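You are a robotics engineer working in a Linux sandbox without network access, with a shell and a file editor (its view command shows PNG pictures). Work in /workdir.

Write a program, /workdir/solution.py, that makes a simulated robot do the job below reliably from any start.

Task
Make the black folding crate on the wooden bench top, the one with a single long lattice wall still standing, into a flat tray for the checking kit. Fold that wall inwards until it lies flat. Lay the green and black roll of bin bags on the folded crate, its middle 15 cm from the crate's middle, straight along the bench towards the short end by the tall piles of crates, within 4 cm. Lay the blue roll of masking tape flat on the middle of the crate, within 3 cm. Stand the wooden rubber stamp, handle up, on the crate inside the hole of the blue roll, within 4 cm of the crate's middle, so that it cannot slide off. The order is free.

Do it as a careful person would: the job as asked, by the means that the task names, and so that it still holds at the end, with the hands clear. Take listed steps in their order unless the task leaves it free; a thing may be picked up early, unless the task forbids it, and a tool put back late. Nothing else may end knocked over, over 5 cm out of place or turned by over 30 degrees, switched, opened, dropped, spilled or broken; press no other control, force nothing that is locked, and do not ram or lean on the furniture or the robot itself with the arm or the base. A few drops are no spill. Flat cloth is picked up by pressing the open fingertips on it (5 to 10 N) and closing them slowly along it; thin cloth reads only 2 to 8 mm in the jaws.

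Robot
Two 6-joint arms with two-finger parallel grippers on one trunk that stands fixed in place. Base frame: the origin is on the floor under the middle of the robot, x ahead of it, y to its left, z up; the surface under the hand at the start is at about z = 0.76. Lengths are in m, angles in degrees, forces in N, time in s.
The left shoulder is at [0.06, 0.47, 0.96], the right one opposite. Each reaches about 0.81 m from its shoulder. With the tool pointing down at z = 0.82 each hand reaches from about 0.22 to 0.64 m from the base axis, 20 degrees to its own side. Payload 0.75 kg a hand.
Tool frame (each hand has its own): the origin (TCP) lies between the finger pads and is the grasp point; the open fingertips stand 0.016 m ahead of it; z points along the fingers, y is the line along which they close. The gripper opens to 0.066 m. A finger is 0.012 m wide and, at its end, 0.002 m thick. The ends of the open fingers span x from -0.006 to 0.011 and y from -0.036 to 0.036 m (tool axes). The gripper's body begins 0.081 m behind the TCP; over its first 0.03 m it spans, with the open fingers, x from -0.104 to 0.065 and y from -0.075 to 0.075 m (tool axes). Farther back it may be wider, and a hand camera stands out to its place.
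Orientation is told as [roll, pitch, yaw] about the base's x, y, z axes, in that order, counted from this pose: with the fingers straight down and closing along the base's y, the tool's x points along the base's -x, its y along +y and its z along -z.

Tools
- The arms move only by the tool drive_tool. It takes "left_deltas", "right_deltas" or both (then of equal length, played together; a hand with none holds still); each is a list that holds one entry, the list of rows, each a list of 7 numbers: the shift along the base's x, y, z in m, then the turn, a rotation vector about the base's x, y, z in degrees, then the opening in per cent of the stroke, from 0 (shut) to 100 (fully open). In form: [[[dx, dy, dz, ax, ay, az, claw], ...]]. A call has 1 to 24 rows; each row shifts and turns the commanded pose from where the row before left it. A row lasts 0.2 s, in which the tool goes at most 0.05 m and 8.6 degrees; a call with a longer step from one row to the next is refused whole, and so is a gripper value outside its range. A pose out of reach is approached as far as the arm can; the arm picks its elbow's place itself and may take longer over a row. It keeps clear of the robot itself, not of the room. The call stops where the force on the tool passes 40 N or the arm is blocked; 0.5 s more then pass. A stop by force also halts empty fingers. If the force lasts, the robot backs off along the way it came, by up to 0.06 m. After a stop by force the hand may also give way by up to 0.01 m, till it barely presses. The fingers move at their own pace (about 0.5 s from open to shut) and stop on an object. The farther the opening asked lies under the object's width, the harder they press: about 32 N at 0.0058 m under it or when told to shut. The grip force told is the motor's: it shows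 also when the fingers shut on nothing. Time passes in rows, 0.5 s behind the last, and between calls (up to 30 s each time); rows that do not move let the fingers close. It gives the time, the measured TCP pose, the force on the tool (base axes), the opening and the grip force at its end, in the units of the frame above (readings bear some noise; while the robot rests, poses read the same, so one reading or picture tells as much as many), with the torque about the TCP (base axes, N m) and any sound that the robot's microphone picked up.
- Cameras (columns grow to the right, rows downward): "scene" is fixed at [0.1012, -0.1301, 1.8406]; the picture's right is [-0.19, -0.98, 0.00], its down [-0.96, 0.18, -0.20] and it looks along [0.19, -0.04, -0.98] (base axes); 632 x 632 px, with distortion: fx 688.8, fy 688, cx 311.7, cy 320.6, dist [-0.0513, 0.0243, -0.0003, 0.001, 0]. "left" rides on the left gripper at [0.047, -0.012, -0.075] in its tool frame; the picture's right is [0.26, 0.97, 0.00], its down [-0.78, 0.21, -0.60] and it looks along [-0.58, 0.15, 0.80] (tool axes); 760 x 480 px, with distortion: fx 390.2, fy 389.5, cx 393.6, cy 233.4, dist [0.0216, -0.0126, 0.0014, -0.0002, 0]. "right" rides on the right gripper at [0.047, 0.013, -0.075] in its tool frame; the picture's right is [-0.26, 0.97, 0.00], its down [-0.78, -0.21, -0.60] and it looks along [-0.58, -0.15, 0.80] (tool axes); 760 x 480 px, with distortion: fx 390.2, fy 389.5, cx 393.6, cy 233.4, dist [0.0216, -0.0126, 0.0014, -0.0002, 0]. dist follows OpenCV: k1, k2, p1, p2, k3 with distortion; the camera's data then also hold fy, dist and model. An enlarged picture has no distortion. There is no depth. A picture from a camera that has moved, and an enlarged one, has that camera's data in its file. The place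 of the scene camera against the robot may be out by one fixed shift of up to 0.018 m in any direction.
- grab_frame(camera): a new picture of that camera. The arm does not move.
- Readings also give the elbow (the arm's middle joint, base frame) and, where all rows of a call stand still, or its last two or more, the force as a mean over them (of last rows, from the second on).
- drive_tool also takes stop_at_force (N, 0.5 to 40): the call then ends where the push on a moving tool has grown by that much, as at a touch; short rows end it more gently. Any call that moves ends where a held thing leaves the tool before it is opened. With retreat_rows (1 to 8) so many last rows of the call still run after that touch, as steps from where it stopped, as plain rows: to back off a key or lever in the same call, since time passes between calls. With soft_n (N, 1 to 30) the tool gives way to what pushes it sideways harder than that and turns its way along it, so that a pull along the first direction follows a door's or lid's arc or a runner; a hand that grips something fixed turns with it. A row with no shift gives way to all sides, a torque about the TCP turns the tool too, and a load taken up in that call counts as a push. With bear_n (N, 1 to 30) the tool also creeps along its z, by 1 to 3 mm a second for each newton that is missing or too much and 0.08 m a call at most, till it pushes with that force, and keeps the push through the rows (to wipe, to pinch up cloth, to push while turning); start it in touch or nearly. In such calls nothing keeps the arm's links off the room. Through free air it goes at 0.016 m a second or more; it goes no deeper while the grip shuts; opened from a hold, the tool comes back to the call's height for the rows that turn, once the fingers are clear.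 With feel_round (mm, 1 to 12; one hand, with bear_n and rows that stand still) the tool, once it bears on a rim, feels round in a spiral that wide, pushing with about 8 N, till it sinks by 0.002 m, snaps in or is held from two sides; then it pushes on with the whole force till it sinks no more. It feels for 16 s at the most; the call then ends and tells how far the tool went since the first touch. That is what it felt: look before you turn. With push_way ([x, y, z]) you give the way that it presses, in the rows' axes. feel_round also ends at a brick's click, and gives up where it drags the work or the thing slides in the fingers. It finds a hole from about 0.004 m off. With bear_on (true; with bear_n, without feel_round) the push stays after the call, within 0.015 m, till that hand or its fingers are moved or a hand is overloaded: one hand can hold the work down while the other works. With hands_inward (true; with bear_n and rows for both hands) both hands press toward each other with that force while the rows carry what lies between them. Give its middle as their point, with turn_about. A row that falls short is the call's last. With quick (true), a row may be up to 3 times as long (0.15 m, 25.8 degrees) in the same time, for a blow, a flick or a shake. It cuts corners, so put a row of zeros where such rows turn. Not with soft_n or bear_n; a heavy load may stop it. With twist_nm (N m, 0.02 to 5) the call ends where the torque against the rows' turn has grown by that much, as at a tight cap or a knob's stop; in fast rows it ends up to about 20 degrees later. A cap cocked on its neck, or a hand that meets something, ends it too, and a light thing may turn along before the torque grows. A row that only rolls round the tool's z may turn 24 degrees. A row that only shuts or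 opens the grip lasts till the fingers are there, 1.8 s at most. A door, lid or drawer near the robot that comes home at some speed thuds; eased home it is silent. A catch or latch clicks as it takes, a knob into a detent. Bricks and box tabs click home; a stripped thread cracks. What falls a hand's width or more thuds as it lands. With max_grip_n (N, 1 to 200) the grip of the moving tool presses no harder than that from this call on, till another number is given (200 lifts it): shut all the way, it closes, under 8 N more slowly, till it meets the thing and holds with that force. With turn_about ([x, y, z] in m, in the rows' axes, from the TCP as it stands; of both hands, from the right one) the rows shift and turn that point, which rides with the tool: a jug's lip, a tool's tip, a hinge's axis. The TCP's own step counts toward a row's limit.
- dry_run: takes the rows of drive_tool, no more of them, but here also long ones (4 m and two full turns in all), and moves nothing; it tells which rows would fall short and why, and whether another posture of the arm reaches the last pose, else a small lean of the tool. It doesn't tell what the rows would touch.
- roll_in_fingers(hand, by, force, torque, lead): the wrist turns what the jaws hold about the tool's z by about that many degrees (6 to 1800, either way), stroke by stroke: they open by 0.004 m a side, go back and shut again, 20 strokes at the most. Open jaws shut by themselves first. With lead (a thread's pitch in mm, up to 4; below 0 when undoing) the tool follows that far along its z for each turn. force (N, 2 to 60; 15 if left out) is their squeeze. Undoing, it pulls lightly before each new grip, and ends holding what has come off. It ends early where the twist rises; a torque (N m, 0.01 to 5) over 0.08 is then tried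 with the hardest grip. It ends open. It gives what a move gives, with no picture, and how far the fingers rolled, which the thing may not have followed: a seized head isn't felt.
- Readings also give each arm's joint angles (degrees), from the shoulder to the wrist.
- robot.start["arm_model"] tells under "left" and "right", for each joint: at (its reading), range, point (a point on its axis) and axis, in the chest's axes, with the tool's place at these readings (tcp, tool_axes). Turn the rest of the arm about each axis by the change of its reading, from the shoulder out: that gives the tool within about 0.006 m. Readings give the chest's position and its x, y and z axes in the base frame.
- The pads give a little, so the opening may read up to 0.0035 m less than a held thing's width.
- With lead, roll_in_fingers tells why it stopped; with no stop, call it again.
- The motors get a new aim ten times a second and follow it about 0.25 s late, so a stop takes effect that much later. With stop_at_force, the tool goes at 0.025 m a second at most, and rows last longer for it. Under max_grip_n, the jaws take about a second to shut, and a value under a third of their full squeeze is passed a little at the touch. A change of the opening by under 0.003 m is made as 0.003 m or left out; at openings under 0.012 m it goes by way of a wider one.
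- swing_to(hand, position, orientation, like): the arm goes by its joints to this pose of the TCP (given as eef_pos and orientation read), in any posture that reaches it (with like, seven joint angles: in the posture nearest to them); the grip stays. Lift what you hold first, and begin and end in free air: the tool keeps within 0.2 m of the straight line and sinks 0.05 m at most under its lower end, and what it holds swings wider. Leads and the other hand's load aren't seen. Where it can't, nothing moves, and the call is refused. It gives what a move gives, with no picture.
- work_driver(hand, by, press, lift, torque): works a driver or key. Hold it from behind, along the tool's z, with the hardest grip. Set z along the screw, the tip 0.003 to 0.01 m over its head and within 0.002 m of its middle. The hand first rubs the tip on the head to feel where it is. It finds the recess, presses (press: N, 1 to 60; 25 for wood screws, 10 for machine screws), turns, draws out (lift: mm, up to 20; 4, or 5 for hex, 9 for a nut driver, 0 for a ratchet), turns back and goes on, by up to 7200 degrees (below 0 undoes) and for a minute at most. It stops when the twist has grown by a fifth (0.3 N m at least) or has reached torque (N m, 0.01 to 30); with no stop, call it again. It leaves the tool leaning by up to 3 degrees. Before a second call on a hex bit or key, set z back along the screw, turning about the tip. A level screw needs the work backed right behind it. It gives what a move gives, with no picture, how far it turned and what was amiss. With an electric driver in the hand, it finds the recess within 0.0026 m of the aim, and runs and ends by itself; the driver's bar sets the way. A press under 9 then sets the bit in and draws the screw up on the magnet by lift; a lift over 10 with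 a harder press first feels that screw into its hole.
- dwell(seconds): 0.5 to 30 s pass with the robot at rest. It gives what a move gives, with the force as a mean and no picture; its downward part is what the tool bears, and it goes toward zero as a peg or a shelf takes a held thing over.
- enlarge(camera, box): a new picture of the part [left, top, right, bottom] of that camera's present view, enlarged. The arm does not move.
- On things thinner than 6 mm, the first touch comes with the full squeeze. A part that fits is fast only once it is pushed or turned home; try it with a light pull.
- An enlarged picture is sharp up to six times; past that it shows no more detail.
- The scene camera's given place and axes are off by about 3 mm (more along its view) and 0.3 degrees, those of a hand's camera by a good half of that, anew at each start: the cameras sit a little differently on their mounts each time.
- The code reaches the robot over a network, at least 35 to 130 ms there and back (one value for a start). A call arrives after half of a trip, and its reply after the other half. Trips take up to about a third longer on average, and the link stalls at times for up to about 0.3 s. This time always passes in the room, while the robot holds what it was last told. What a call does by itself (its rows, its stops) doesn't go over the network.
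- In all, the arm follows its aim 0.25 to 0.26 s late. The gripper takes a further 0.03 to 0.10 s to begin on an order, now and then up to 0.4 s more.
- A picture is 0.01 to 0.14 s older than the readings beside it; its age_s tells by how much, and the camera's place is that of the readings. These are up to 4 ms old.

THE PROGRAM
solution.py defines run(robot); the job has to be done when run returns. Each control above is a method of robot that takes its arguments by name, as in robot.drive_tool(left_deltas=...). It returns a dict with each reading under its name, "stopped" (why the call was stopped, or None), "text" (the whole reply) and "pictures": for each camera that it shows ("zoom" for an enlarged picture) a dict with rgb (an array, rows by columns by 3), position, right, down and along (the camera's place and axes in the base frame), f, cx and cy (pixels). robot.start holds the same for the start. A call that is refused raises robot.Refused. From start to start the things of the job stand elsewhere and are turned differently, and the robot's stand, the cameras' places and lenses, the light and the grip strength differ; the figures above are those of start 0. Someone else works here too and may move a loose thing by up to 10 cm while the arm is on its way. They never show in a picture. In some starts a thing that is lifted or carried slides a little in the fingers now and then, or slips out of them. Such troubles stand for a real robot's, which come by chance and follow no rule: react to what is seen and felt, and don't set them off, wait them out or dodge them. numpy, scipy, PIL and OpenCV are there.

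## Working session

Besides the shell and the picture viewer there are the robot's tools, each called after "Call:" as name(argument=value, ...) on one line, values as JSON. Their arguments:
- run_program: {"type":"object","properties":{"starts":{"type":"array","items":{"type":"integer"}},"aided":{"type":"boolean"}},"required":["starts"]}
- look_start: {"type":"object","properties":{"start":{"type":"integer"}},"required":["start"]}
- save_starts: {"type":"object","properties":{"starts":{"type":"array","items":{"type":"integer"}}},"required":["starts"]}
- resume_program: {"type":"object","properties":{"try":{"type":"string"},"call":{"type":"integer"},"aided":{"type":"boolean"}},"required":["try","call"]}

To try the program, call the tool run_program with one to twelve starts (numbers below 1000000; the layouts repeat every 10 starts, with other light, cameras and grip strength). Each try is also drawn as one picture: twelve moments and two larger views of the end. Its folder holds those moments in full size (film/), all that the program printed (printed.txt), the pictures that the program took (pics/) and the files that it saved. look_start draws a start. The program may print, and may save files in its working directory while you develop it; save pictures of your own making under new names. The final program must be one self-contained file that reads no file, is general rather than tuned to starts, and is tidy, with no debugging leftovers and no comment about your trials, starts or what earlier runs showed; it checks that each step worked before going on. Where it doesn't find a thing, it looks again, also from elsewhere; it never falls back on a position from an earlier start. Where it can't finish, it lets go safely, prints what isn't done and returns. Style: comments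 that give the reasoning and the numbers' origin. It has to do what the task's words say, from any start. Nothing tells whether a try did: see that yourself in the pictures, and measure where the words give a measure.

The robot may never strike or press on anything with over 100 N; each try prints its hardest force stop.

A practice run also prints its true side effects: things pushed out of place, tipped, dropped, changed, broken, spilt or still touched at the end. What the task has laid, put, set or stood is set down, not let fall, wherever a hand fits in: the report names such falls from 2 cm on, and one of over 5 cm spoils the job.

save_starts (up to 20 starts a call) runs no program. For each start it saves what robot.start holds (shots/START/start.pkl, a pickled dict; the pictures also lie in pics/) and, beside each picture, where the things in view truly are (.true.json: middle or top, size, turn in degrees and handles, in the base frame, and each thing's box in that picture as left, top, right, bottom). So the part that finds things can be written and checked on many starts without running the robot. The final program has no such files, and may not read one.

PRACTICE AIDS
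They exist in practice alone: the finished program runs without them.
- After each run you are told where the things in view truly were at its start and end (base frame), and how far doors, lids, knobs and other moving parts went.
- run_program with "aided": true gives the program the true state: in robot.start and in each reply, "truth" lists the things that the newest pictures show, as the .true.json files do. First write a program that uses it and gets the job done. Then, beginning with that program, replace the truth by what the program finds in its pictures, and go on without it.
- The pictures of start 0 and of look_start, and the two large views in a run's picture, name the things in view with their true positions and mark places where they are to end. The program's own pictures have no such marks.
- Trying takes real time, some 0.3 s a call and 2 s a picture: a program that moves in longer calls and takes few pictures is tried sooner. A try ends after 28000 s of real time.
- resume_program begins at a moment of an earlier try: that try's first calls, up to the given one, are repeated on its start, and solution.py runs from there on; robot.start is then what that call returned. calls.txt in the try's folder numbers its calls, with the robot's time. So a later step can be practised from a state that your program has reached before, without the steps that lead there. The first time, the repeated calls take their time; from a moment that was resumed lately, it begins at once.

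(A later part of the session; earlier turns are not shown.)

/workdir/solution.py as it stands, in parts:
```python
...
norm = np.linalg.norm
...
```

View /tmp/ends.png

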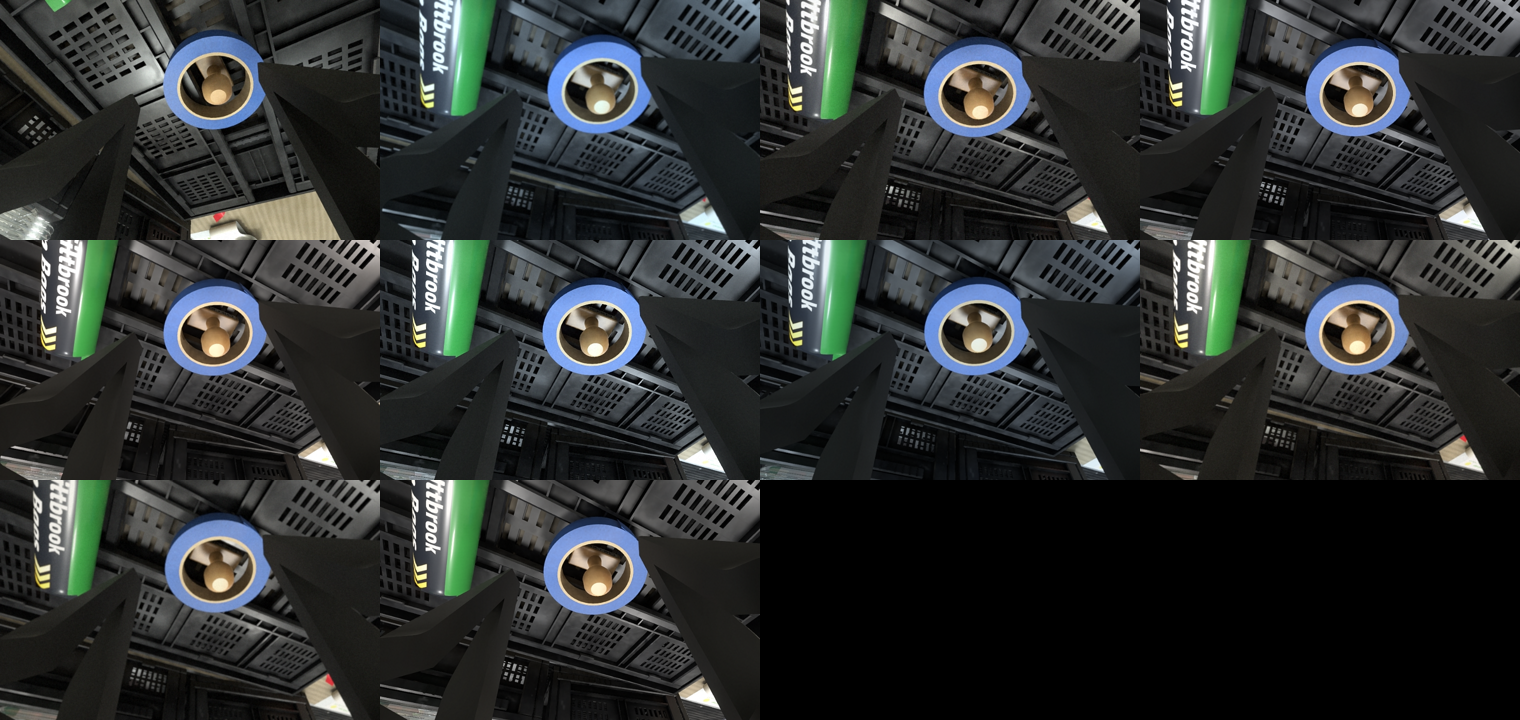

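View /tmp/goal.png

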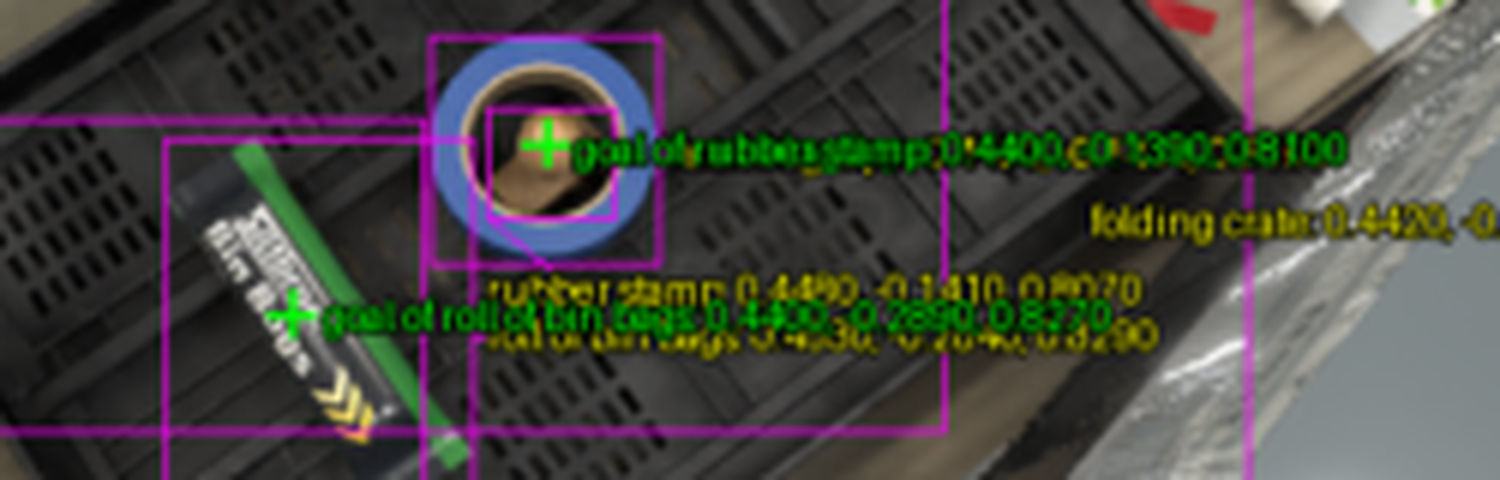

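Call:
run_program(starts=[1120,2121,3122,4123,5124,6125,7126,8127,9128,10129])

```text
start 1120: the program ran to its end; ended at 250 s after 174 calls; force stops 0; side effects: none; picture: runs/034_start1120/film.png
truly, at the start (base frame, m): side flap middle [0.247, -0.145, 0.858], turned to 90.0 degrees (shut 0.0, open 90.0); roll of bin bags middle [0.552, -0.326, 0.829], turned 0.0 degrees; folding crate middle [0.432, -0.145, 0.782], turned -90.0 degrees; masking tape middle [0.537, 0.005, 0.814], turned -90.0 degrees; rubber stamp middle [0.552, -0.145, 0.841], turned -90.0 degrees; release bar middle [0.432, -0.003, 0.779], slid to -0.0 (shut 0.0, open 0.007); end flap middle [0.432, 0.058, 0.777], turned to -0.0 degrees (shut 0.0, open 90.0); side flap middle [0.537, -0.145, 0.794], turned to -0.0 degrees (shut 0.0, open 90.0); release bar middle [0.432, -0.287, 0.779], slid to -0.0 (shut 0.0, open 0.007); end flap middle [0.432, -0.349, 0.777], turned to -0.0 degrees (shut 0.0, open 90.0); red tape scrap middle [0.562, 0.222, 0.765], its own corners [[0.589, 0.25, 0.774], [0.526, 0.204, 0.76], [0.535, 0.191, 0.76], [0.596, 0.243, 0.761]], 97% lying open; clamshell lid middle [0.78, 0.11, 1.026], turned to 180.0 degrees (shut 0.0, open 180.0); clamshell lid middle [0.78, 0.11, 1.031], turned to 180.0 degrees (shut 0.0, open 180.0); clamshell lid middle [0.78, 0.11, 1.02], turned to 180.0 degrees (shut 0.0, open 180.0); clamshell lid middle [0.78, 0.11, 1.037], turned to 180.0 degrees (shut 0.0, open 180.0); clamshell lid middle [0.78, 0.11, 1.043], turned to 180.0 degrees (shut 0.0, open 180.0)
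truly, at the end (base frame, m): side flap middle [0.327, -0.144, 0.794], turned to -0.0 degrees (shut 0.0, open 90.0); roll of bin bags middle [0.437, -0.294, 0.829], turned 0.0 degrees; folding crate middle [0.432, -0.144, 0.782], turned -90.0 degrees; masking tape middle [0.423, -0.146, 0.814], turned -100.0 degrees; rubber stamp middle [0.427, -0.142, 0.807], turned -90.0 degrees; end flap middle [0.431, -0.348, 0.777], turned to -0.0 degrees (shut 0.0, open 90.0); release bar middle [0.432, -0.286, 0.779], slid to -0.0 (shut 0.0, open 0.007)
truly, parts that move: side flap turns from 0 (shut) to 90 (open) degrees: 90 at the start, 90 to 90 on the way, 90 at the end; release bar slides from 0 (shut) to 7 (open) mm: -0 at the start, -0 to -0 on the way, -0 at the end; end flap turns from 0 (shut) to 90 (open) degrees: -0 at the start, -0 to -0 on the way, -0 at the end; side flap turns from 0 (shut) to 90 (open) degrees: -0 at the start, -0 to -0 on the way, -0 at the end; end flap turns from 0 (shut) to 90 (open) degrees: -0 at the start, -0 to -0 on the way, -0 at the end; clamshell lid turns from 0 (shut) to 180 (open) degrees: 180 at the start, 180 to 180 on the way, 180 at the end; clamshell lid turns from 0 (shut) to 180 (open) degrees: 180 at the start, 180 to 180 on the way, 180 at the end; clamshell lid turns from 0 (shut) to 180 (open) degrees: 180 at the start, 180 to 180 on the way, 180 at the end
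The wall lies flat and the kit is in place.

start 2121: the program ran to its end; ended at 239 s after 151 calls; force stops 0; side effects: none; picture: runs/034_start2121/film.png
truly, at the start (base frame, m): side flap middle [0.239, -0.164, 0.858], turned to 90.0 degrees (shut 0.0, open 90.0); roll of bin bags middle [0.544, -0.345, 0.829], turned 0.0 degrees; folding crate middle [0.424, -0.164, 0.782], turned -90.0 degrees; masking tape middle [0.529, -0.014, 0.814], turned -90.0 degrees; rubber stamp middle [0.544, -0.164, 0.841], turned -90.0 degrees; release bar middle [0.424, -0.022, 0.779], slid to -0.0 (shut 0.0, open 0.007); end flap middle [0.424, 0.039, 0.777], turned to -0.0 degrees (shut 0.0, open 90.0); end flap middle [0.424, -0.368, 0.777], turned to -0.0 degrees (shut 0.0, open 90.0); release bar middle [0.424, -0.306, 0.779], slid to -0.0 (shut 0.0, open 0.007); side flap middle [0.529, -0.164, 0.794], turned to -0.0 degrees (shut 0.0, open 90.0); red tape scrap middle [0.562, 0.172, 0.765], its own corners [[0.589, 0.2, 0.774], [0.526, 0.154, 0.76], [0.535, 0.141, 0.76], [0.596, 0.193, 0.761]], 97% lying open
truly, at the end (base frame, m): side flap middle [0.326, -0.164, 0.794], turned to -0.0 degrees (shut 0.0, open 90.0); roll of bin bags middle [0.443, -0.309, 0.829], turned 1.0 degrees; folding crate middle [0.431, -0.164, 0.782], turned -90.0 degrees; masking tape middle [0.437, -0.172, 0.814], turned -113.0 degrees; rubber stamp middle [0.438, -0.168, 0.807], turned -89.0 degrees; marker pen middle [0.4, 0.5, 0.769], turned 0.0 degrees; end flap middle [0.432, -0.367, 0.777], turned to -0.0 degrees (shut 0.0, open 90.0); release bar middle [0.432, -0.306, 0.779], slid to -0.0 (shut 0.0, open 0.007)
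truly, parts that move: side flap turns from 0 (shut) to 90 (open) degrees: 90 at the start, 90 to 90 on the way, 90 at the end; release bar slides from 0 (shut) to 7 (open) mm: -0 at the start, -0 to -0 on the way, -0 at the end; end flap turns from 0 (shut) to 90 (open) degrees: -0 at the start, -0 to -0 on the way, -0 at the end; end flap turns from 0 (shut) to 90 (open) degrees: -0 at the start, -0 to -0 on the way, -0 at the end; side flap turns from 0 (shut) to 90 (open) degrees: -0 at the start, -0 to -0 on the way, -0 at the end; side flap turns from 0 (shut) to 90 (open) degrees: 90 at the start, -0 to 90 on the way, -0 at the end; end flap turns from 0 (shut) to 90 (open) degrees: -0 at the start, -0 to -0 on the way, -0 at the end; labelled clamshell lid turns from 0 (shut) to 180 (open) degrees: 180.6 at the start, 180.6 to 180.6 on the way, 180.6 at the end
The wall lies flat and the kit is in place.

start 3122: the program ran to its end; ended at 235 s after 153 calls; force stops 0; side effects: none; picture: runs/034_start3122/film.png
truly, at the start (base frame, m): side flap middle [0.206, -0.18, 0.858], turned to 90.0 degrees (shut 0.0, open 90.0); roll of bin bags middle [0.511, -0.361, 0.829], turned 0.0 degrees; folding crate middle [0.391, -0.18, 0.782], turned -90.0 degrees; masking tape middle [0.496, -0.03, 0.814], turned -90.0 degrees; rubber stamp middle [0.511, -0.18, 0.841], turned -90.0 degrees; release bar middle [0.391, -0.038, 0.779], slid to -0.0 (shut 0.0, open 0.007); end flap middle [0.391, 0.023, 0.777], turned to -0.0 degrees (shut 0.0, open 90.0); end flap middle [0.391, -0.384, 0.777], turned to -0.0 degrees (shut 0.0, open 90.0); release bar middle [0.391, -0.322, 0.779], slid to -0.0 (shut 0.0, open 0.007); side flap middle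 [0.496, -0.18, 0.794], turned to -0.0 degrees (shut 0.0, open 90.0); red tape scrap middle [0.512, 0.172, 0.765], its own corners [[0.539, 0.2, 0.774], [0.476, 0.154, 0.76], [0.485, 0.141, 0.76], [0.546, 0.193, 0.761]], 97% lying open; labelled clamshell lid middle [0.722, -0.27, 0.923], turned to 180.6 degrees (shut 0.0, open 180.0); labelled clamshell lid middle [0.722, -0.27, 0.917], turned to 180.6 degrees (shut 0.0, open 180.0); labelled clamshell lid middle [0.722, -0.27, 0.911], turned to 180.6 degrees (shut 0.0, open 180.0); vegetable label middle [0.719, -0.258, 0.915], turned 93.0 degrees; labelled clamshell lid middle [0.722, -0.27, 0.905], turned to 180.6 degrees (shut 0.0, open 180.0)
truly, at the end (base frame, m): side flap middle [0.291, -0.18, 0.794], turned to -0.0 degrees (shut 0.0, open 90.0); roll of bin bags middle [0.413, -0.325, 0.829], turned -1.0 degrees; folding crate middle [0.396, -0.179, 0.782], turned -90.0 degrees; masking tape middle [0.392, -0.178, 0.814], turned -115.0 degrees; rubber stamp middle [0.395, -0.175, 0.807], turned -86.0 degrees; end flap middle [0.398, -0.383, 0.777], turned to -0.0 degrees (shut 0.0, open 90.0); release bar middle [0.397, -0.321, 0.779], slid to -0.0 (shut 0.0, open 0.007)
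truly, parts that move: side flap turns from 0 (shut) to 90 (open) degrees: 90 at the start, 90 to 90 on the way, 90 at the end; release bar slides from 0 (shut) to 7 (open) mm: -0 at the start, -0 to -0 on the way, -0 at the end; end flap turns from 0 (shut) to 90 (open) degrees: -0 at the start, -0 to -0 on the way, -0 at the end; end flap turns from 0 (shut) to 90 (open) degrees: -0 at the start, -0 to -0 on the way, -0 at the end; side flap turns from 0 (shut) to 90 (open) degrees: -0 at the start, -0 to -0 on the way, -0 at the end; labelled clamshell lid turns from 0 (shut) to 180 (open) degrees: 180.6 at the start, 180.6 to 180.6 on the way, 180.6 at the end; labelled clamshell lid turns from 0 (shut) to 180 (open) degrees: 180.6 at the start, 180.6 to 180.6 on the way, 180.6 at the end; labelled clamshell lid turns from 0 (shut) to 180 (open) degrees: 180.6 at the start, 180.6 to 180.6 on the way, 180.6 at the end
The wall lies flat and the kit is in place.

start 4123: the program ran to its end; ended at 236 s after 159 calls; force stops 0; side effects: none; picture: runs/034_start4123/film.png
truly, at the start (base frame, m): side flap middle [0.255, -0.152, 0.858], turned to 90.0 degrees (shut 0.0, open 90.0); roll of bin bags middle [0.56, -0.333, 0.829], turned 0.0 degrees; folding crate middle [0.44, -0.152, 0.782], turned -90.0 degrees; masking tape middle [0.545, -0.002, 0.814], turned -90.0 degrees; rubber stamp middle [0.56, -0.152, 0.841], turned -90.0 degrees; release bar middle [0.44, -0.01, 0.779], slid to -0.0 (shut 0.0, open 0.007); end flap middle [0.44, 0.052, 0.777], turned to -0.0 degrees (shut 0.0, open 90.0); side flap middle [0.545, -0.152, 0.794], turned to -0.0 degrees (shut 0.0, open 90.0); release bar middle [0.44, -0.294, 0.779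], slid to -0.0 (shut 0.0, open 0.007); end flap middle [0.44, -0.355, 0.777], turned to -0.0 degrees (shut 0.0, open 90.0); red tape scrap middle [0.562, 0.172, 0.764], its own corners [[0.59, 0.2, 0.775], [0.526, 0.154, 0.76], [0.535, 0.141, 0.76], [0.596, 0.193, 0.762]], 95% lying open
truly, at the end (base frame, m): side flap middle [0.338, -0.151, 0.794], turned to -0.0 degrees (shut 0.0, open 90.0); roll of bin bags middle [0.454, -0.296, 0.829], turned 0.0 degrees; folding crate middle [0.443, -0.151, 0.782], turned -90.0 degrees; masking tape middle [0.448, -0.149, 0.814], turned -113.0 degrees; rubber stamp middle [0.449, -0.147, 0.807], turned -89.0 degrees; marker pen middle [0.4, 0.5, 0.769], turned 0.0 degrees; end flap middle [0.443, -0.354, 0.777], turned to -0.0 degrees (shut 0.0, open 90.0)
truly, parts that move: side flap turns from 0 (shut) to 90 (open) degrees: 90 at the start, 90 to 90 on the way, 90 at the end; release bar slides from 0 (shut) to 7 (open) mm: -0 at the start, -0 to -0 on the way, -0 at the end; end flap turns from 0 (shut) to 90 (open) degrees: -0 at the start, -0 to -0 on the way, -0 at the end; side flap turns from 0 (shut) to 90 (open) degrees: -0 at the start, -0 to -0 on the way, -0 at the end; end flap turns from 0 (shut) to 90 (open) degrees: -0 at the start, -0 to -0 on the way, -0 at the end; side flap turns from 0 (shut) to 90 (open) degrees: 90 at the start, -0 to 90 on the way, -0 at the end; end flap turns from 0 (shut) to 90 (open) degrees: -0 at the start, -0 to -0 on the way, -0 at the end; labelled clamshell lid turns from 0 (shut) to 180 (open) degrees: 180.6 at the start, 180.6 to 180.6 on the way, 180.6 at the end
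The wall lies flat and the kit is in place.

start 5124: the program ran to its end; ended at 269 s after 166 calls; force stops 0; side effects: none; picture: runs/034_start5124/film.png
truly, at the start (base frame, m): side flap middle [0.255, -0.139, 0.858], turned to 90.0 degrees (shut 0.0, open 90.0); roll of bin bags middle [0.56, -0.32, 0.829], turned 0.0 degrees; folding crate middle [0.44, -0.139, 0.782], turned -90.0 degrees; masking tape middle [0.545, 0.011, 0.815], turned -90.0 degrees; rubber stamp middle [0.56, -0.139, 0.841], turned -90.0 degrees; release bar middle [0.44, 0.003, 0.78], slid to -0.0 (shut 0.0, open 0.007); end flap middle [0.44, 0.064, 0.777], turned to -0.0 degrees (shut 0.0, open 90.0); side flap middle [0.545, -0.139, 0.794], turned to -0.0 degrees (shut 0.0, open 90.0); red tape scrap middle [0.561, 0.171, 0.766], its own corners [[0.587, 0.199, 0.781], [0.526, 0.154, 0.76], [0.535, 0.141, 0.76], [0.594, 0.194, 0.767]], 90% lying open; end flap middle [0.44, -0.343, 0.777], turned to -0.0 degrees (shut 0.0, open 90.0); release bar middle [0.44, -0.281, 0.78], slid to -0.0 (shut 0.0, open 0.007); clamshell lid middle [0.78, 0.061, 1.031], turned to 180.0 degrees (shut 0.0, open 180.0); clamshell lid middle [0.78, 0.061, 1.026], turned to 180.0 degrees (shut 0.0, open 180.0); clamshell lid middle [0.78, 0.061, 1.037], turned to 180.0 degrees (shut 0.0, open 180.0); clamshell lid middle [0.78, 0.061, 1.02], turned to 180.0 degrees (shut 0.0, open 180.0); clamshell lid middle [0.78, 0.061, 1.043], turned to 180.0 degrees (shut 0.0, open 180.0)
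truly, at the end (base frame, m): side flap middle [0.337, -0.14, 0.794], turned to -0.0 degrees (shut 0.0, open 90.0); roll of bin bags middle [0.455, -0.285, 0.829], turned 0.0 degrees; folding crate middle [0.442, -0.14, 0.782], turned -90.0 degrees; masking tape middle [0.447, -0.137, 0.815], turned -105.0 degrees; rubber stamp middle [0.445, -0.138, 0.807], turned -85.0 degrees; marker pen middle [0.4, 0.5, 0.769], turned 0.0 degrees; scrap tub middle [0.35, 0.815, 0.825], turned -88.0 degrees; end flap middle [0.442, -0.343, 0.777], turned to -0.0 degrees (shut 0.0, open 90.0)
truly, parts that move: side flap turns from 0 (shut) to 90 (open) degrees: 90 at the start, 90 to 90 on the way, 90 at the end; release bar slides from 0 (shut) to 7 (open) mm: -0 at the start, -0 to -0 on the way, -0 at the end; end flap turns from 0 (shut) to 90 (open) degrees: -0 at the start, -0 to -0 on the way, -0 at the end; side flap turns from 0 (shut) to 90 (open) degrees: -0 at the start, -0 to -0 on the way, -0 at the end; end flap turns from 0 (shut) to 90 (open) degrees: -0 at the start, -0 to -0 on the way, -0 at the end; clamshell lid turns from 0 (shut) to 180 (open) degrees: 180 at the start, 180 to 180 on the way, 180 at the end; clamshell lid turns from 0 (shut) to 180 (open) degrees: 180 at the start, 180 to 180 on the way, 180 at the end; clamshell lid turns from 0 (shut) to 180 (open) degrees: 180 at the start, 180 to 180 on the way, 180 at the end
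The wall lies flat and the kit is in place.

start 6125: the program ran to its end; ended at 256 s after 157 calls; force stops 0; side effects: none; picture: runs/034_start6125/film.png
truly, at the start (base frame, m): side flap middle [0.2, -0.1, 0.858], turned to 90.0 degrees (shut 0.0, open 90.0); roll of bin bags middle [0.505, -0.281, 0.829], turned 0.0 degrees; folding crate middle [0.385, -0.1, 0.782], turned -90.0 degrees; masking tape middle [0.49, 0.05, 0.814], turned -90.0 degrees; rubber stamp middle [0.505, -0.1, 0.841], turned -90.0 degrees; release bar middle [0.385, 0.042, 0.779], slid to -0.0 (shut 0.0, open 0.007); end flap middle [0.385, 0.103, 0.777], turned to -0.0 degrees (shut 0.0, open 90.0); side flap middle [0.49, -0.1, 0.794], turned to -0.0 degrees (shut 0.0, open 90.0); red tape scrap middle [0.512, 0.221, 0.764], its own corners [[0.54, 0.249, 0.775], [0.476, 0.204, 0.76], [0.485, 0.191, 0.76], [0.546, 0.242, 0.762]], 96% lying open; release bar middle [0.385, -0.242, 0.779], slid to -0.0 (shut 0.0, open 0.007); end flap middle [0.385, -0.304, 0.777], turned to -0.0 degrees (shut 0.0, open 90.0); clamshell lid middle [0.73, 0.11, 1.026], turned to 180.0 degrees (shut 0.0, open 180.0); clamshell lid middle [0.73, 0.11, 1.031], turned to 180.0 degrees (shut 0.0, open 180.0); clamshell lid middle [0.73, 0.11, 1.02], turned to 180.0 degrees (shut 0.0, open 180.0); clamshell lid middle [0.73, 0.11, 1.037], turned to 180.0 degrees (shut 0.0, open 180.0); clamshell lid middle [0.73, 0.11, 1.043], turned to 180.0 degrees (shut 0.0, open 180.0)
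truly, at the end (base frame, m): side flap middle [0.28, -0.1, 0.794], turned to -0.0 degrees (shut 0.0, open 90.0); roll of bin bags middle [0.391, -0.245, 0.829], turned 0.0 degrees; folding crate middle [0.385, -0.1, 0.782], turned -90.0 degrees; masking tape middle [0.382, -0.102, 0.814], turned -88.0 degrees; rubber stamp middle [0.384, -0.1, 0.807], turned -86.0 degrees; marker pen middle [0.35, 0.55, 0.769], turned 0.0 degrees; scrap tub middle [0.3, 0.865, 0.825], turned -88.0 degrees; end flap middle [0.385, -0.304, 0.777], turned to -0.0 degrees (shut 0.0, open 90.0)
truly, parts that move: side flap turns from 0 (shut) to 90 (open) degrees: 90 at the start, -0 to 90 on the way, -0 at the end; release bar slides from 0 (shut) to 7 (open) mm: -0 at the start, -0 to -0 on the way, -0 at the end; end flap turns from 0 (shut) to 90 (open) degrees: -0 at the start, -0 to -0 on the way, -0 at the end; side flap turns from 0 (shut) to 90 (open) degrees: -0 at the start, -0 to -0 on the way, -0 at the end; end flap turns from 0 (shut) to 90 (open) degrees: -0 at the start, -0 to -0 on the way, -0 at the end; clamshell lid turns from 0 (shut) to 180 (open) degrees: 180 at the start, 180 to 180 on the way, 180 at the end; clamshell lid turns from 0 (shut) to 180 (open) degrees: 180 at the start, 180 to 180 on the way, 180 at the end; clamshell lid turns from 0 (shut) to 180 (open) degrees: 180 at the start, 180 to 180 on the way, 180 at the end
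The masking tape is not where it was.
The wall lies flat and the kit is in place.

start 7126: the program ran to its end; ended at 233 s after 154 calls; force stops 0; side effects: none; picture: runs/034_start7126/film.png
truly, at the start (base frame, m): side flap middle [0.212, -0.167, 0.858], turned to 90.0 degrees (shut 0.0, open 90.0); roll of bin bags middle [0.519, -0.343, 0.829], turned 1.0 degrees; folding crate middle [0.397, -0.165, 0.782], turned -89.0 degrees; masking tape middle [0.5, -0.014, 0.814], turned -89.0 degrees; rubber stamp middle [0.516, -0.164, 0.841], turned -90.0 degrees; release bar middle [0.395, -0.023, 0.779], slid to -0.0 (shut 0.0, open 0.007); end flap middle [0.395, 0.038, 0.777], turned to -0.0 degrees (shut 0.0, open 90.0); release bar middle [0.398, -0.307, 0.779], slid to -0.0 (shut 0.0, open 0.007); end flap middle [0.398, -0.369, 0.777], turned to -0.0 degrees (shut 0.0, open 90.0); side flap middle [0.502, -0.164, 0.794], turned to -0.0 degrees (shut 0.0, open 90.0); red tape scrap middle [0.512, 0.222, 0.765], its own corners [[0.539, 0.25, 0.774], [0.476, 0.204, 0.76], [0.485, 0.191, 0.76], [0.546, 0.243, 0.761]], 97% lying open; labelled clamshell lid middle [0.722, -0.22, 0.923], turned to 180.6 degrees (shut 0.0, open 180.0); labelled clamshell lid middle [0.722, -0.22, 0.917], turned to 180.6 degrees (shut 0.0, open 180.0); vegetable label middle [0.719, -0.208, 0.915], turned 93.0 degrees; labelled clamshell lid middle [0.722, -0.22, 0.911], turned to 180.6 degrees (shut 0.0, open 180.0); labelled clamshell lid middle [0.722, -0.22, 0.905], turned to 180.6 degrees (shut 0.0, open 180.0)
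truly, at the end (base frame, m): side flap middle [0.293, -0.166, 0.794], turned to -0.0 degrees (shut 0.0, open 90.0); roll of bin bags middle [0.406, -0.316, 0.829], turned 0.0 degrees; folding crate middle [0.398, -0.165, 0.782], turned -89.0 degrees; masking tape middle [0.393, -0.17, 0.814], turned -101.0 degrees; rubber stamp middle [0.395, -0.168, 0.807], turned -87.0 degrees; end flap middle [0.4, -0.368, 0.777], turned to -0.0 degrees (shut 0.0, open 90.0); release bar middle [0.399, -0.307, 0.779], slid to -0.0 (shut 0.0, open 0.007); spent backing paper middle [0.525, 0.379, 0.772], its own corners [[0.491, 0.487, 0.76], [0.461, 0.36, 0.801], [0.538, 0.348, 0.805], [0.569, 0.49, 0.761]], 52% lying open
truly, parts that move: side flap turns from 0 (shut) to 90 (open) degrees: 90 at the start, 90 to 90 on the way, 90 at the end; release bar slides from 0 (shut) to 7 (open) mm: -0 at the start, -0 to -0 on the way, -0 at the end; end flap turns from 0 (shut) to 90 (open) degrees: -0 at the start, -0 to -0 on the way, -0 at the end; end flap turns from 0 (shut) to 90 (open) degrees: -0 at the start, -0 to -0 on the way, -0 at the end; side flap turns from 0 (shut) to 90 (open) degrees: -0 at the start, -0 to -0 on the way, -0 at the end; labelled clamshell lid turns from 0 (shut) to 180 (open) degrees: 180.6 at the start, 180.6 to 180.6 on the way, 180.6 at the end; labelled clamshell lid turns from 0 (shut) to 180 (open) degrees: 180.6 at the start, 180.6 to 180.6 on the way, 180.6 at the end; labelled clamshell lid turns from 0 (shut) to 180 (open) degrees: 180.6 at the start, 180.6 to 180.6 on the way, 180.6 at the end
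The wall lies flat and the kit is in place.

start 8127: the program ran to its end; ended at 238 s after 157 calls; force stops 0; side effects: none; picture: runs/034_start8127/film.png
truly, at the start (base frame, m): side flap middle [0.241, -0.127, 0.858], turned to 90.0 degrees (shut 0.0, open 90.0); roll of bin bags middle [0.546, -0.308, 0.829], turned 0.0 degrees; folding crate middle [0.426, -0.127, 0.782], turned -90.0 degrees; masking tape middle [0.531, 0.023, 0.814], turned -90.0 degrees; rubber stamp middle [0.546, -0.127, 0.841], turned -90.0 degrees; release bar middle [0.426, 0.015, 0.779], slid to -0.0 (shut 0.0, open 0.007); end flap middle [0.426, 0.076, 0.777], turned to -0.0 degrees (shut 0.0, open 90.0); side flap middle [0.531, -0.127, 0.794], turned to -0.0 degrees (shut 0.0, open 90.0); end flap middle [0.426, -0.331, 0.777], turned to -0.0 degrees (shut 0.0, open 90.0); release bar middle [0.426, -0.269, 0.779], slid to -0.0 (shut 0.0, open 0.007); red tape scrap middle [0.562, 0.222, 0.765], its own corners [[0.589, 0.25, 0.774], [0.526, 0.204, 0.76], [0.535, 0.191, 0.76], [0.596, 0.243, 0.761]], 97% lying open; clamshell lid middle [0.78, 0.11, 1.026], turned to 180.0 degrees (shut 0.0, open 180.0); clamshell lid middle [0.78, 0.11, 1.02], turned to 180.0 degrees (shut 0.0, open 180.0); clamshell lid middle [0.78, 0.11, 1.031], turned to 180.0 degrees (shut 0.0, open 180.0); clamshell lid middle [0.78, 0.11, 1.037], turned to 180.0 degrees (shut 0.0, open 180.0); clamshell lid middle [0.78, 0.11, 1.043], turned to 180.0 degrees (shut 0.0, open 180.0)
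truly, at the end (base frame, m): side flap middle [0.321, -0.126, 0.794], turned to -0.0 degrees (shut 0.0, open 90.0); roll of bin bags middle [0.436, -0.272, 0.829], turned 0.0 degrees; folding crate middle [0.426, -0.126, 0.782], turned -90.0 degrees; masking tape middle [0.426, -0.123, 0.814], turned -91.0 degrees; rubber stamp middle [0.427, -0.122, 0.807], turned -85.0 degrees; marker pen middle [0.4, 0.55, 0.769], turned 0.0 degrees; end flap middle [0.425, -0.329, 0.777], turned to -0.0 degrees (shut 0.0, open 90.0)
truly, parts that move: side flap turns from 0 (shut) to 90 (open) degrees: 90 at the start, 89.9 to 90 on the way, 89.9 at the end; release bar slides from 0 (shut) to 7 (open) mm: -0 at the start, -0 to -0 on the way, -0 at the end; end flap turns from 0 (shut) to 90 (open) degrees: -0 at the start, -0 to -0 on the way, -0 at the end; side flap turns from 0 (shut) to 90 (open) degrees: -0 at the start, -0 to -0 on the way, -0 at the end; end flap turns from 0 (shut) to 90 (open) degrees: -0 at the start, -0 to -0 on the way, -0 at the end; clamshell lid turns from 0 (shut) to 180 (open) degrees: 180 at the start, 180 to 180 on the way, 180 at the end; clamshell lid turns from 0 (shut) to 180 (open) degrees: 180 at the start, 180 to 180 on the way, 180 at the end; clamshell lid turns from 0 (shut) to 180 (open) degrees: 180 at the start, 180 to 180 on the way, 180 at the end
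The wall lies flat and the kit is in place.

start 9128: the program ran to its end; ended at 288 s after 178 calls; force stops 0; side effects: none; picture: runs/034_start9128/film.png
truly, at the start (base frame, m): side flap middle [0.244, -0.148, 0.858], turned to 90.0 degrees (shut 0.0, open 90.0); roll of bin bags middle [0.549, -0.329, 0.829], turned 0.0 degrees; folding crate middle [0.429, -0.148, 0.782], turned -90.0 degrees; masking tape middle [0.534, 0.002, 0.814], turned -90.0 degrees; rubber stamp middle [0.549, -0.148, 0.841], turned -90.0 degrees; release bar middle [0.429, -0.006, 0.779], slid to -0.0 (shut 0.0, open 0.007); end flap middle [0.429, 0.055, 0.777], turned to -0.0 degrees (shut 0.0, open 90.0); end flap middle [0.429, -0.351, 0.777], turned to -0.0 degrees (shut 0.0, open 90.0); release bar middle [0.429, -0.29, 0.779], slid to -0.0 (shut 0.0, open 0.007); side flap middle [0.534, -0.148, 0.794], turned to -0.0 degrees (shut 0.0, open 90.0)
truly, at the end (base frame, m): side flap middle [0.323, -0.15, 0.794], turned to -0.0 degrees (shut 0.0, open 90.0); roll of bin bags middle [0.434, -0.299, 0.829], turned 0.0 degrees; folding crate middle [0.428, -0.15, 0.782], turned -90.0 degrees; masking tape middle [0.423, -0.156, 0.814], turned -102.0 degrees; rubber stamp middle [0.426, -0.149, 0.807], turned -92.0 degrees; marker pen middle [0.4, 0.55, 0.769], turned 0.0 degrees; end flap middle [0.428, -0.354, 0.777], turned to -0.0 degrees (shut 0.0, open 90.0); release bar middle [0.428, -0.292, 0.779], slid to -0.0 (shut 0.0, open 0.007)
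truly, parts that move: side flap turns from 0 (shut) to 90 (open) degrees: 90 at the start, 90 to 90 on the way, 90 at the end; release bar slides from 0 (shut) to 7 (open) mm: -0 at the start, -0 to -0 on the way, -0 at the end; end flap turns from 0 (shut) to 90 (open) degrees: -0 at the start, -0 to -0 on the way, -0 at the end; end flap turns from 0 (shut) to 90 (open) degrees: -0 at the start, -0 to -0 on the way, -0 at the end; side flap turns from 0 (shut) to 90 (open) degrees: -0 at the start, -0 to -0 on the way, -0 at the end; side flap turns from 0 (shut) to 90 (open) degrees: 90 at the start, -0 to 90 on the way, -0 at the end; end flap turns from 0 (shut) to 90 (open) degrees: -0 at the start, -0 to -0 on the way, -0 at the end; labelled clamshell lid turns from 0 (shut) to 180 (open) degrees: 180.6 at the start, 180.6 to 180.6 on the way, 180.6 at the end
The right hand stopped in row 8 (right hand): the held thing left the tool; the commanded pose is now the measured one.
The masking tape is not where it was.
The wall lies flat and the kit is in place.

start 10129: the program ran to its end; ended at 240 s after 154 calls; force stops 0; side effects: none; picture: runs/034_start10129/film.png
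truly, at the start (base frame, m): side flap middle [0.254, -0.153, 0.858], turned to 90.0 degrees (shut 0.0, open 90.0); roll of bin bags middle [0.559, -0.334, 0.829], turned 0.0 degrees; folding crate middle [0.439, -0.153, 0.782], turned -90.0 degrees; masking tape middle [0.544, -0.003, 0.814], turned -90.0 degrees; rubber stamp middle [0.559, -0.153, 0.841], turned -90.0 degrees; release bar middle [0.439, -0.011, 0.779], slid to -0.0 (shut 0.0, open 0.007); end flap middle [0.439, 0.05, 0.777], turned to -0.0 degrees (shut 0.0, open 90.0); end flap middle [0.439, -0.357, 0.777], turned to -0.0 degrees (shut 0.0, open 90.0); release bar middle [0.439, -0.295, 0.779], slid to -0.0 (shut 0.0, open 0.007); side flap middle [0.544, -0.153, 0.794], turned to -0.0 degrees (shut 0.0, open 90.0); red tape scrap middle [0.562, 0.171, 0.764], its own corners [[0.59, 0.199, 0.775], [0.526, 0.154, 0.76], [0.535, 0.141, 0.76], [0.596, 0.193, 0.762]], 95% lying open
truly, at the end (base frame, m): side flap middle [0.334, -0.153, 0.794], turned to -0.0 degrees (shut 0.0, open 90.0); roll of bin bags middle [0.447, -0.305, 0.829], turned -1.0 degrees; folding crate middle [0.439, -0.153, 0.782], turned -90.0 degrees; masking tape middle [0.441, -0.157, 0.814], turned -90.0 degrees; rubber stamp middle [0.441, -0.155, 0.807], turned -89.0 degrees; marker pen middle [0.4, 0.5, 0.769], turned 0.0 degrees; end flap middle [0.439, -0.357, 0.777], turned to -0.0 degrees (shut 0.0, open 90.0); release bar middle [0.439, -0.295, 0.779], slid to -0.0 (shut 0.0, open 0.007)
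truly, parts that move: side flap turns from 0 (shut) to 90 (open) degrees: 90 at the start, -0 to 90 on the way, -0 at the end; release bar slides from 0 (shut) to 7 (open) mm: -0 at the start, -0 to -0 on the way, -0 at the end; end flap turns from 0 (shut) to 90 (open) degrees: -0 at the start, -0 to -0 on the way, -0 at the end; end flap turns from 0 (shut) to 90 (open) degrees: -0 at the start, -0 to -0 on the way, -0 at the end; side flap turns from 0 (shut) to 90 (open) degrees: -0 at the start, -0 to -0 on the way, -0 at the end; side flap turns from 0 (shut) to 90 (open) degrees: 90 at the start, -0 to 90 on the way, -0 at the end; end flap turns from 0 (shut) to 90 (open) degrees: -0 at the start, -0 to -0 on the way, -0 at the end; labelled clamshell lid turns from 0 (shut) to 180 (open) degrees: 180.6 at the start, 180.6 to 180.6 on the way, 180.6 at the end
The wall lies flat and the kit is in place.
```

```bash
cd /workdir; python3 - <<'EOF'
import numpy as np, glob
from PIL import Image
R={1120:((.432,-.144),(.437,-.294),(.423,-.146),(.427,-.142)),
2121:((.431,-.164),(.443,-.309),(.437,-.172),(.438,-.168)),
3122:((.396,-.179),(.413,-.325),(.392,-.178),(.395,-.175)),
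4123:((.443,-.151),(.454,-.296),(.448,-.149),(.449,-.147)),
5124:((.442,-.14),(.455,-.285),(.447,-.137),(.445,-.138)),
6125:((.385,-.1),(.391,-.245),(.382,-.102),(.384,-.1)),
7126:((.398,-.165),(.406,-.316),(.393,-.17),(.395,-.168)),
8127:((.426,-.126),(.436,-.272),(.426,-.123),(.427,-.122)),
9128:((.428,-.15),(.434,-.299),(.423,-.156),(.426,-.149)),
10129:((.439,-.153),(.447,-.305),(.441,-.157),(.441,-.155))}
W=Image.new('RGB',(380*4,240*3))
for i,(k,v) in enumerate(R.items()):
    c,b,t,s=map(np.array,v); n=lambda x:round(1000*np.linalg.norm(x))
    print(k,'bags',n(b-c-(0,-.15)),'tape',n(t-c),'stamp',n(s-c),'stamp-tape',n(s-t))
    f=sorted(glob.glob(f'runs/034_start{k}/pics/*right.png'))[-1]
    W.paste(Image.open(f).convert('RGB').resize((380,240)),(380*(i%4),240*(i//4)))
W.save('/tmp/ends.png')
EOF
cmp solution.py runs/034_start9128/solution.py && cmp solution.py runs/033_start110/solution.py && echo same; grep -c "DEV HOOK" solution.py; grep -n "^import\|^from" solution.py
```

```text
1120 bags 5 tape 9 stamp 5 stamp-tape 6
2121 bags 13 tape 10 stamp 8 stamp-tape 4
3122 bags 17 tape 4 stamp 4 stamp-tape 4
4123 bags 12 tape 5 stamp 7 stamp-tape 2
5124 bags 14 tape 6 stamp 4 stamp-tape 2
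6125 bags 8 tape 4 stamp 1 stamp-tape 3
7126 bags 8 tape 7 stamp 4 stamp-tape 3
8127 bags 11 tape 3 stamp 4 stamp-tape 1
9128 bags 6 tape 8 stamp 2 stamp-tape 8
10129 bags 8 tape 4 stamp 3 stamp-tape 2
same
0
13:import contextlib
14:import itertools
16:import cv2
17:import numpy as np
18:from scipy.optimize import least_squares
19:from scipy.spatial import cKDTree
20:from scipy.spatial.transform import Rotation
```

View /tmp/ends.png

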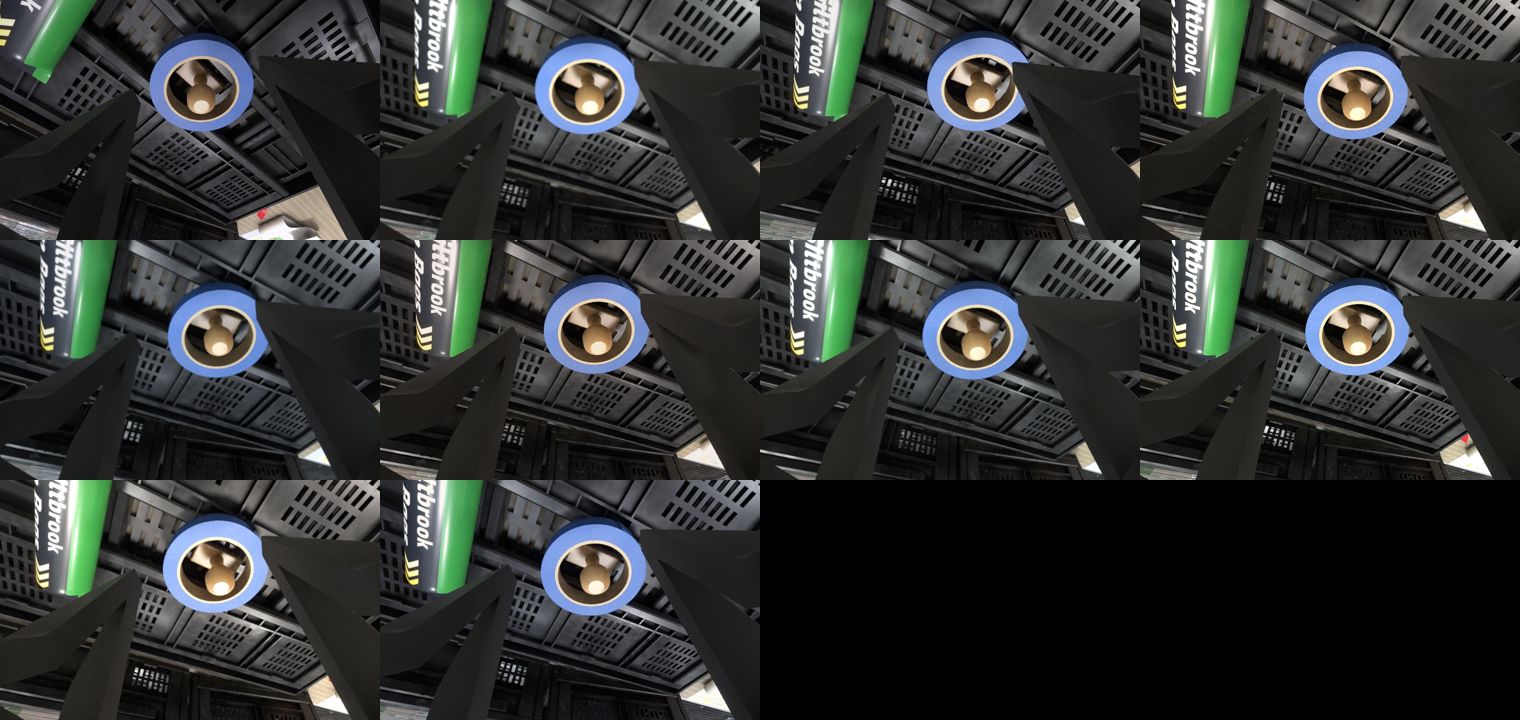

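View /workdir/runs/034_start9128/film.png

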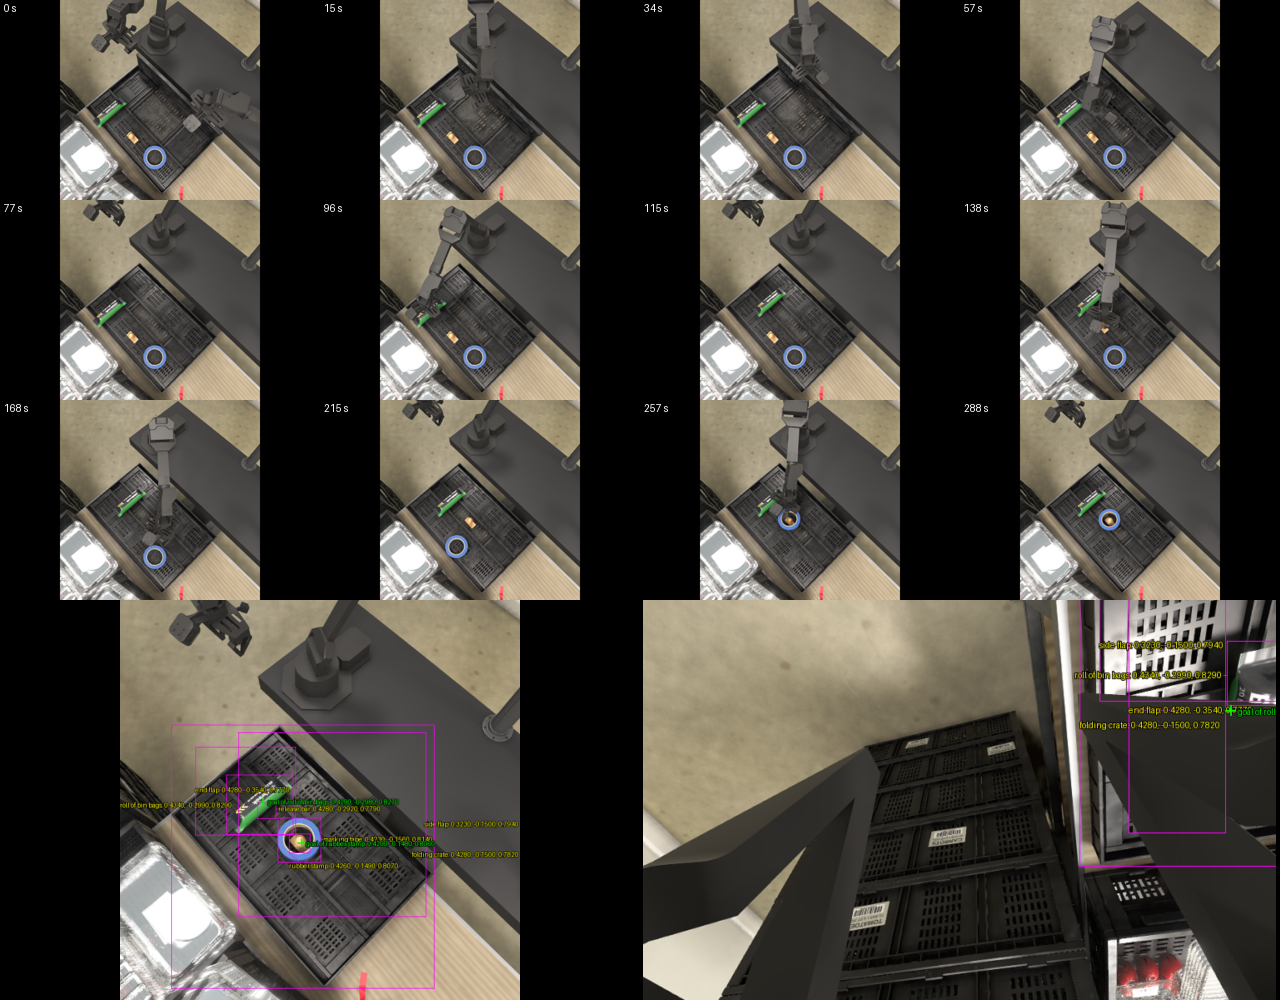

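```bash
cd /workdir && head -3 runs/034_start9128/calls.txt | cut -c1-200; grep -n -i "left the tool\|stopped" runs/034_start9128/calls.txt runs/033_start116/calls.txt | cut -c1-260; awk 'NR>=108 && NR<=140' runs/034_start9128/calls.txt | cut -c1-110; ls runs/034_start9128/pics/*.png | xargs -n1 basename | tr '\n' ' '
```

```text
1 2.3 s drive_tool
2 6.8 s drive_tool
3 7.7 s drive_tool
108 175.9 s drive_tool
109 176.1 s grab_frame
110 177.4 s drive_tool
111 178.3 s drive_tool
112 179.1 s drive_tool
113 180.0 s drive_tool
114 180.8 s drive_tool
115 180.9 s grab_frame
116 183.8 s drive_tool
117 185.1 s drive_tool
118 187.3 s drive_tool
119 191.7 s drive_tool
120 192.6 s drive_tool
121 192.7 s enlarge
122 204.2 s drive_tool
123 205.0 s drive_tool
124 205.2 s grab_frame
125 206.4 s drive_tool
126 207.2 s drive_tool
127 207.4 s grab_frame
128 209.7 s drive_tool
129 214.3 s drive_tool
130 215.1 s drive_tool
131 215.2 s enlarge
132 222.8 s drive_tool
133 223.7 s drive_tool
134 223.8 s grab_frame
135 230.9 s drive_tool
136 231.0 s grab_frame
137 232.4 s drive_tool
138 233.2 s drive_tool
139 233.3 s grab_frame
140 236.1 s drive_tool
000_left.png 000_right.png 000_scene.png 005_scene.png 006_zoom.png 007_right.png 010_right.png 012_right.png 015_right.png 018_right.png 021_zoom.png 051_zoom.png 055_right.png 058_right.png 062_right.png 064_right.png 070_right.png 073_right.png 076_right.png 087_zoom.png 091_right.png 094_right.png 096_right.png 100_right.png 105_right.png 108_right.png 110_right.png 113_right.png 122_zoom.png 126_right.png 128_right.png 130_right.png 133_right.png 140_right.png 147_zoom.png 151_right.png 154_right.png 159_zoom.png 162_right.png 165_right.png 168_right.png 170_right.png 172_right.png 176_right.png 180_right.png 183_right.png 186_right.png 188_right.png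 191_right.png 192_zoom.png 206_zoom.png 209_right.png 
```

```bash
cd /workdir && python3 - <<'EOF'
from PIL import Image
fs=['122_zoom','133_right','140_right','147_zoom','151_right','154_right','159_zoom','206_zoom']
W=Image.new('RGB',(380*4,300*2))
for i,f in enumerate(fs):
    im=Image.open(f'runs/034_start9128/pics/{f}.png').convert('RGB'); im.thumbnail((380,300)); W.paste(im,(380*(i%4),300*(i//4)))
W.save('/tmp/s.png')
EOF
```

```text
(no output)
```

View /tmp/s.png

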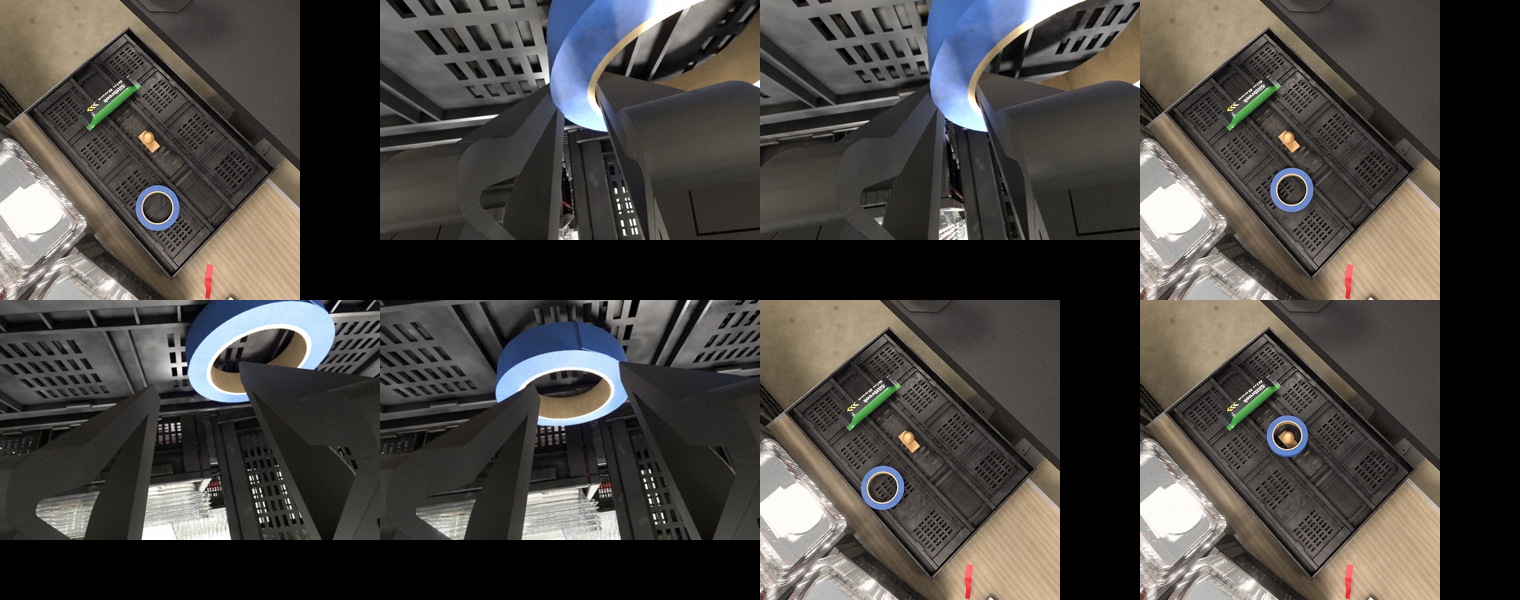

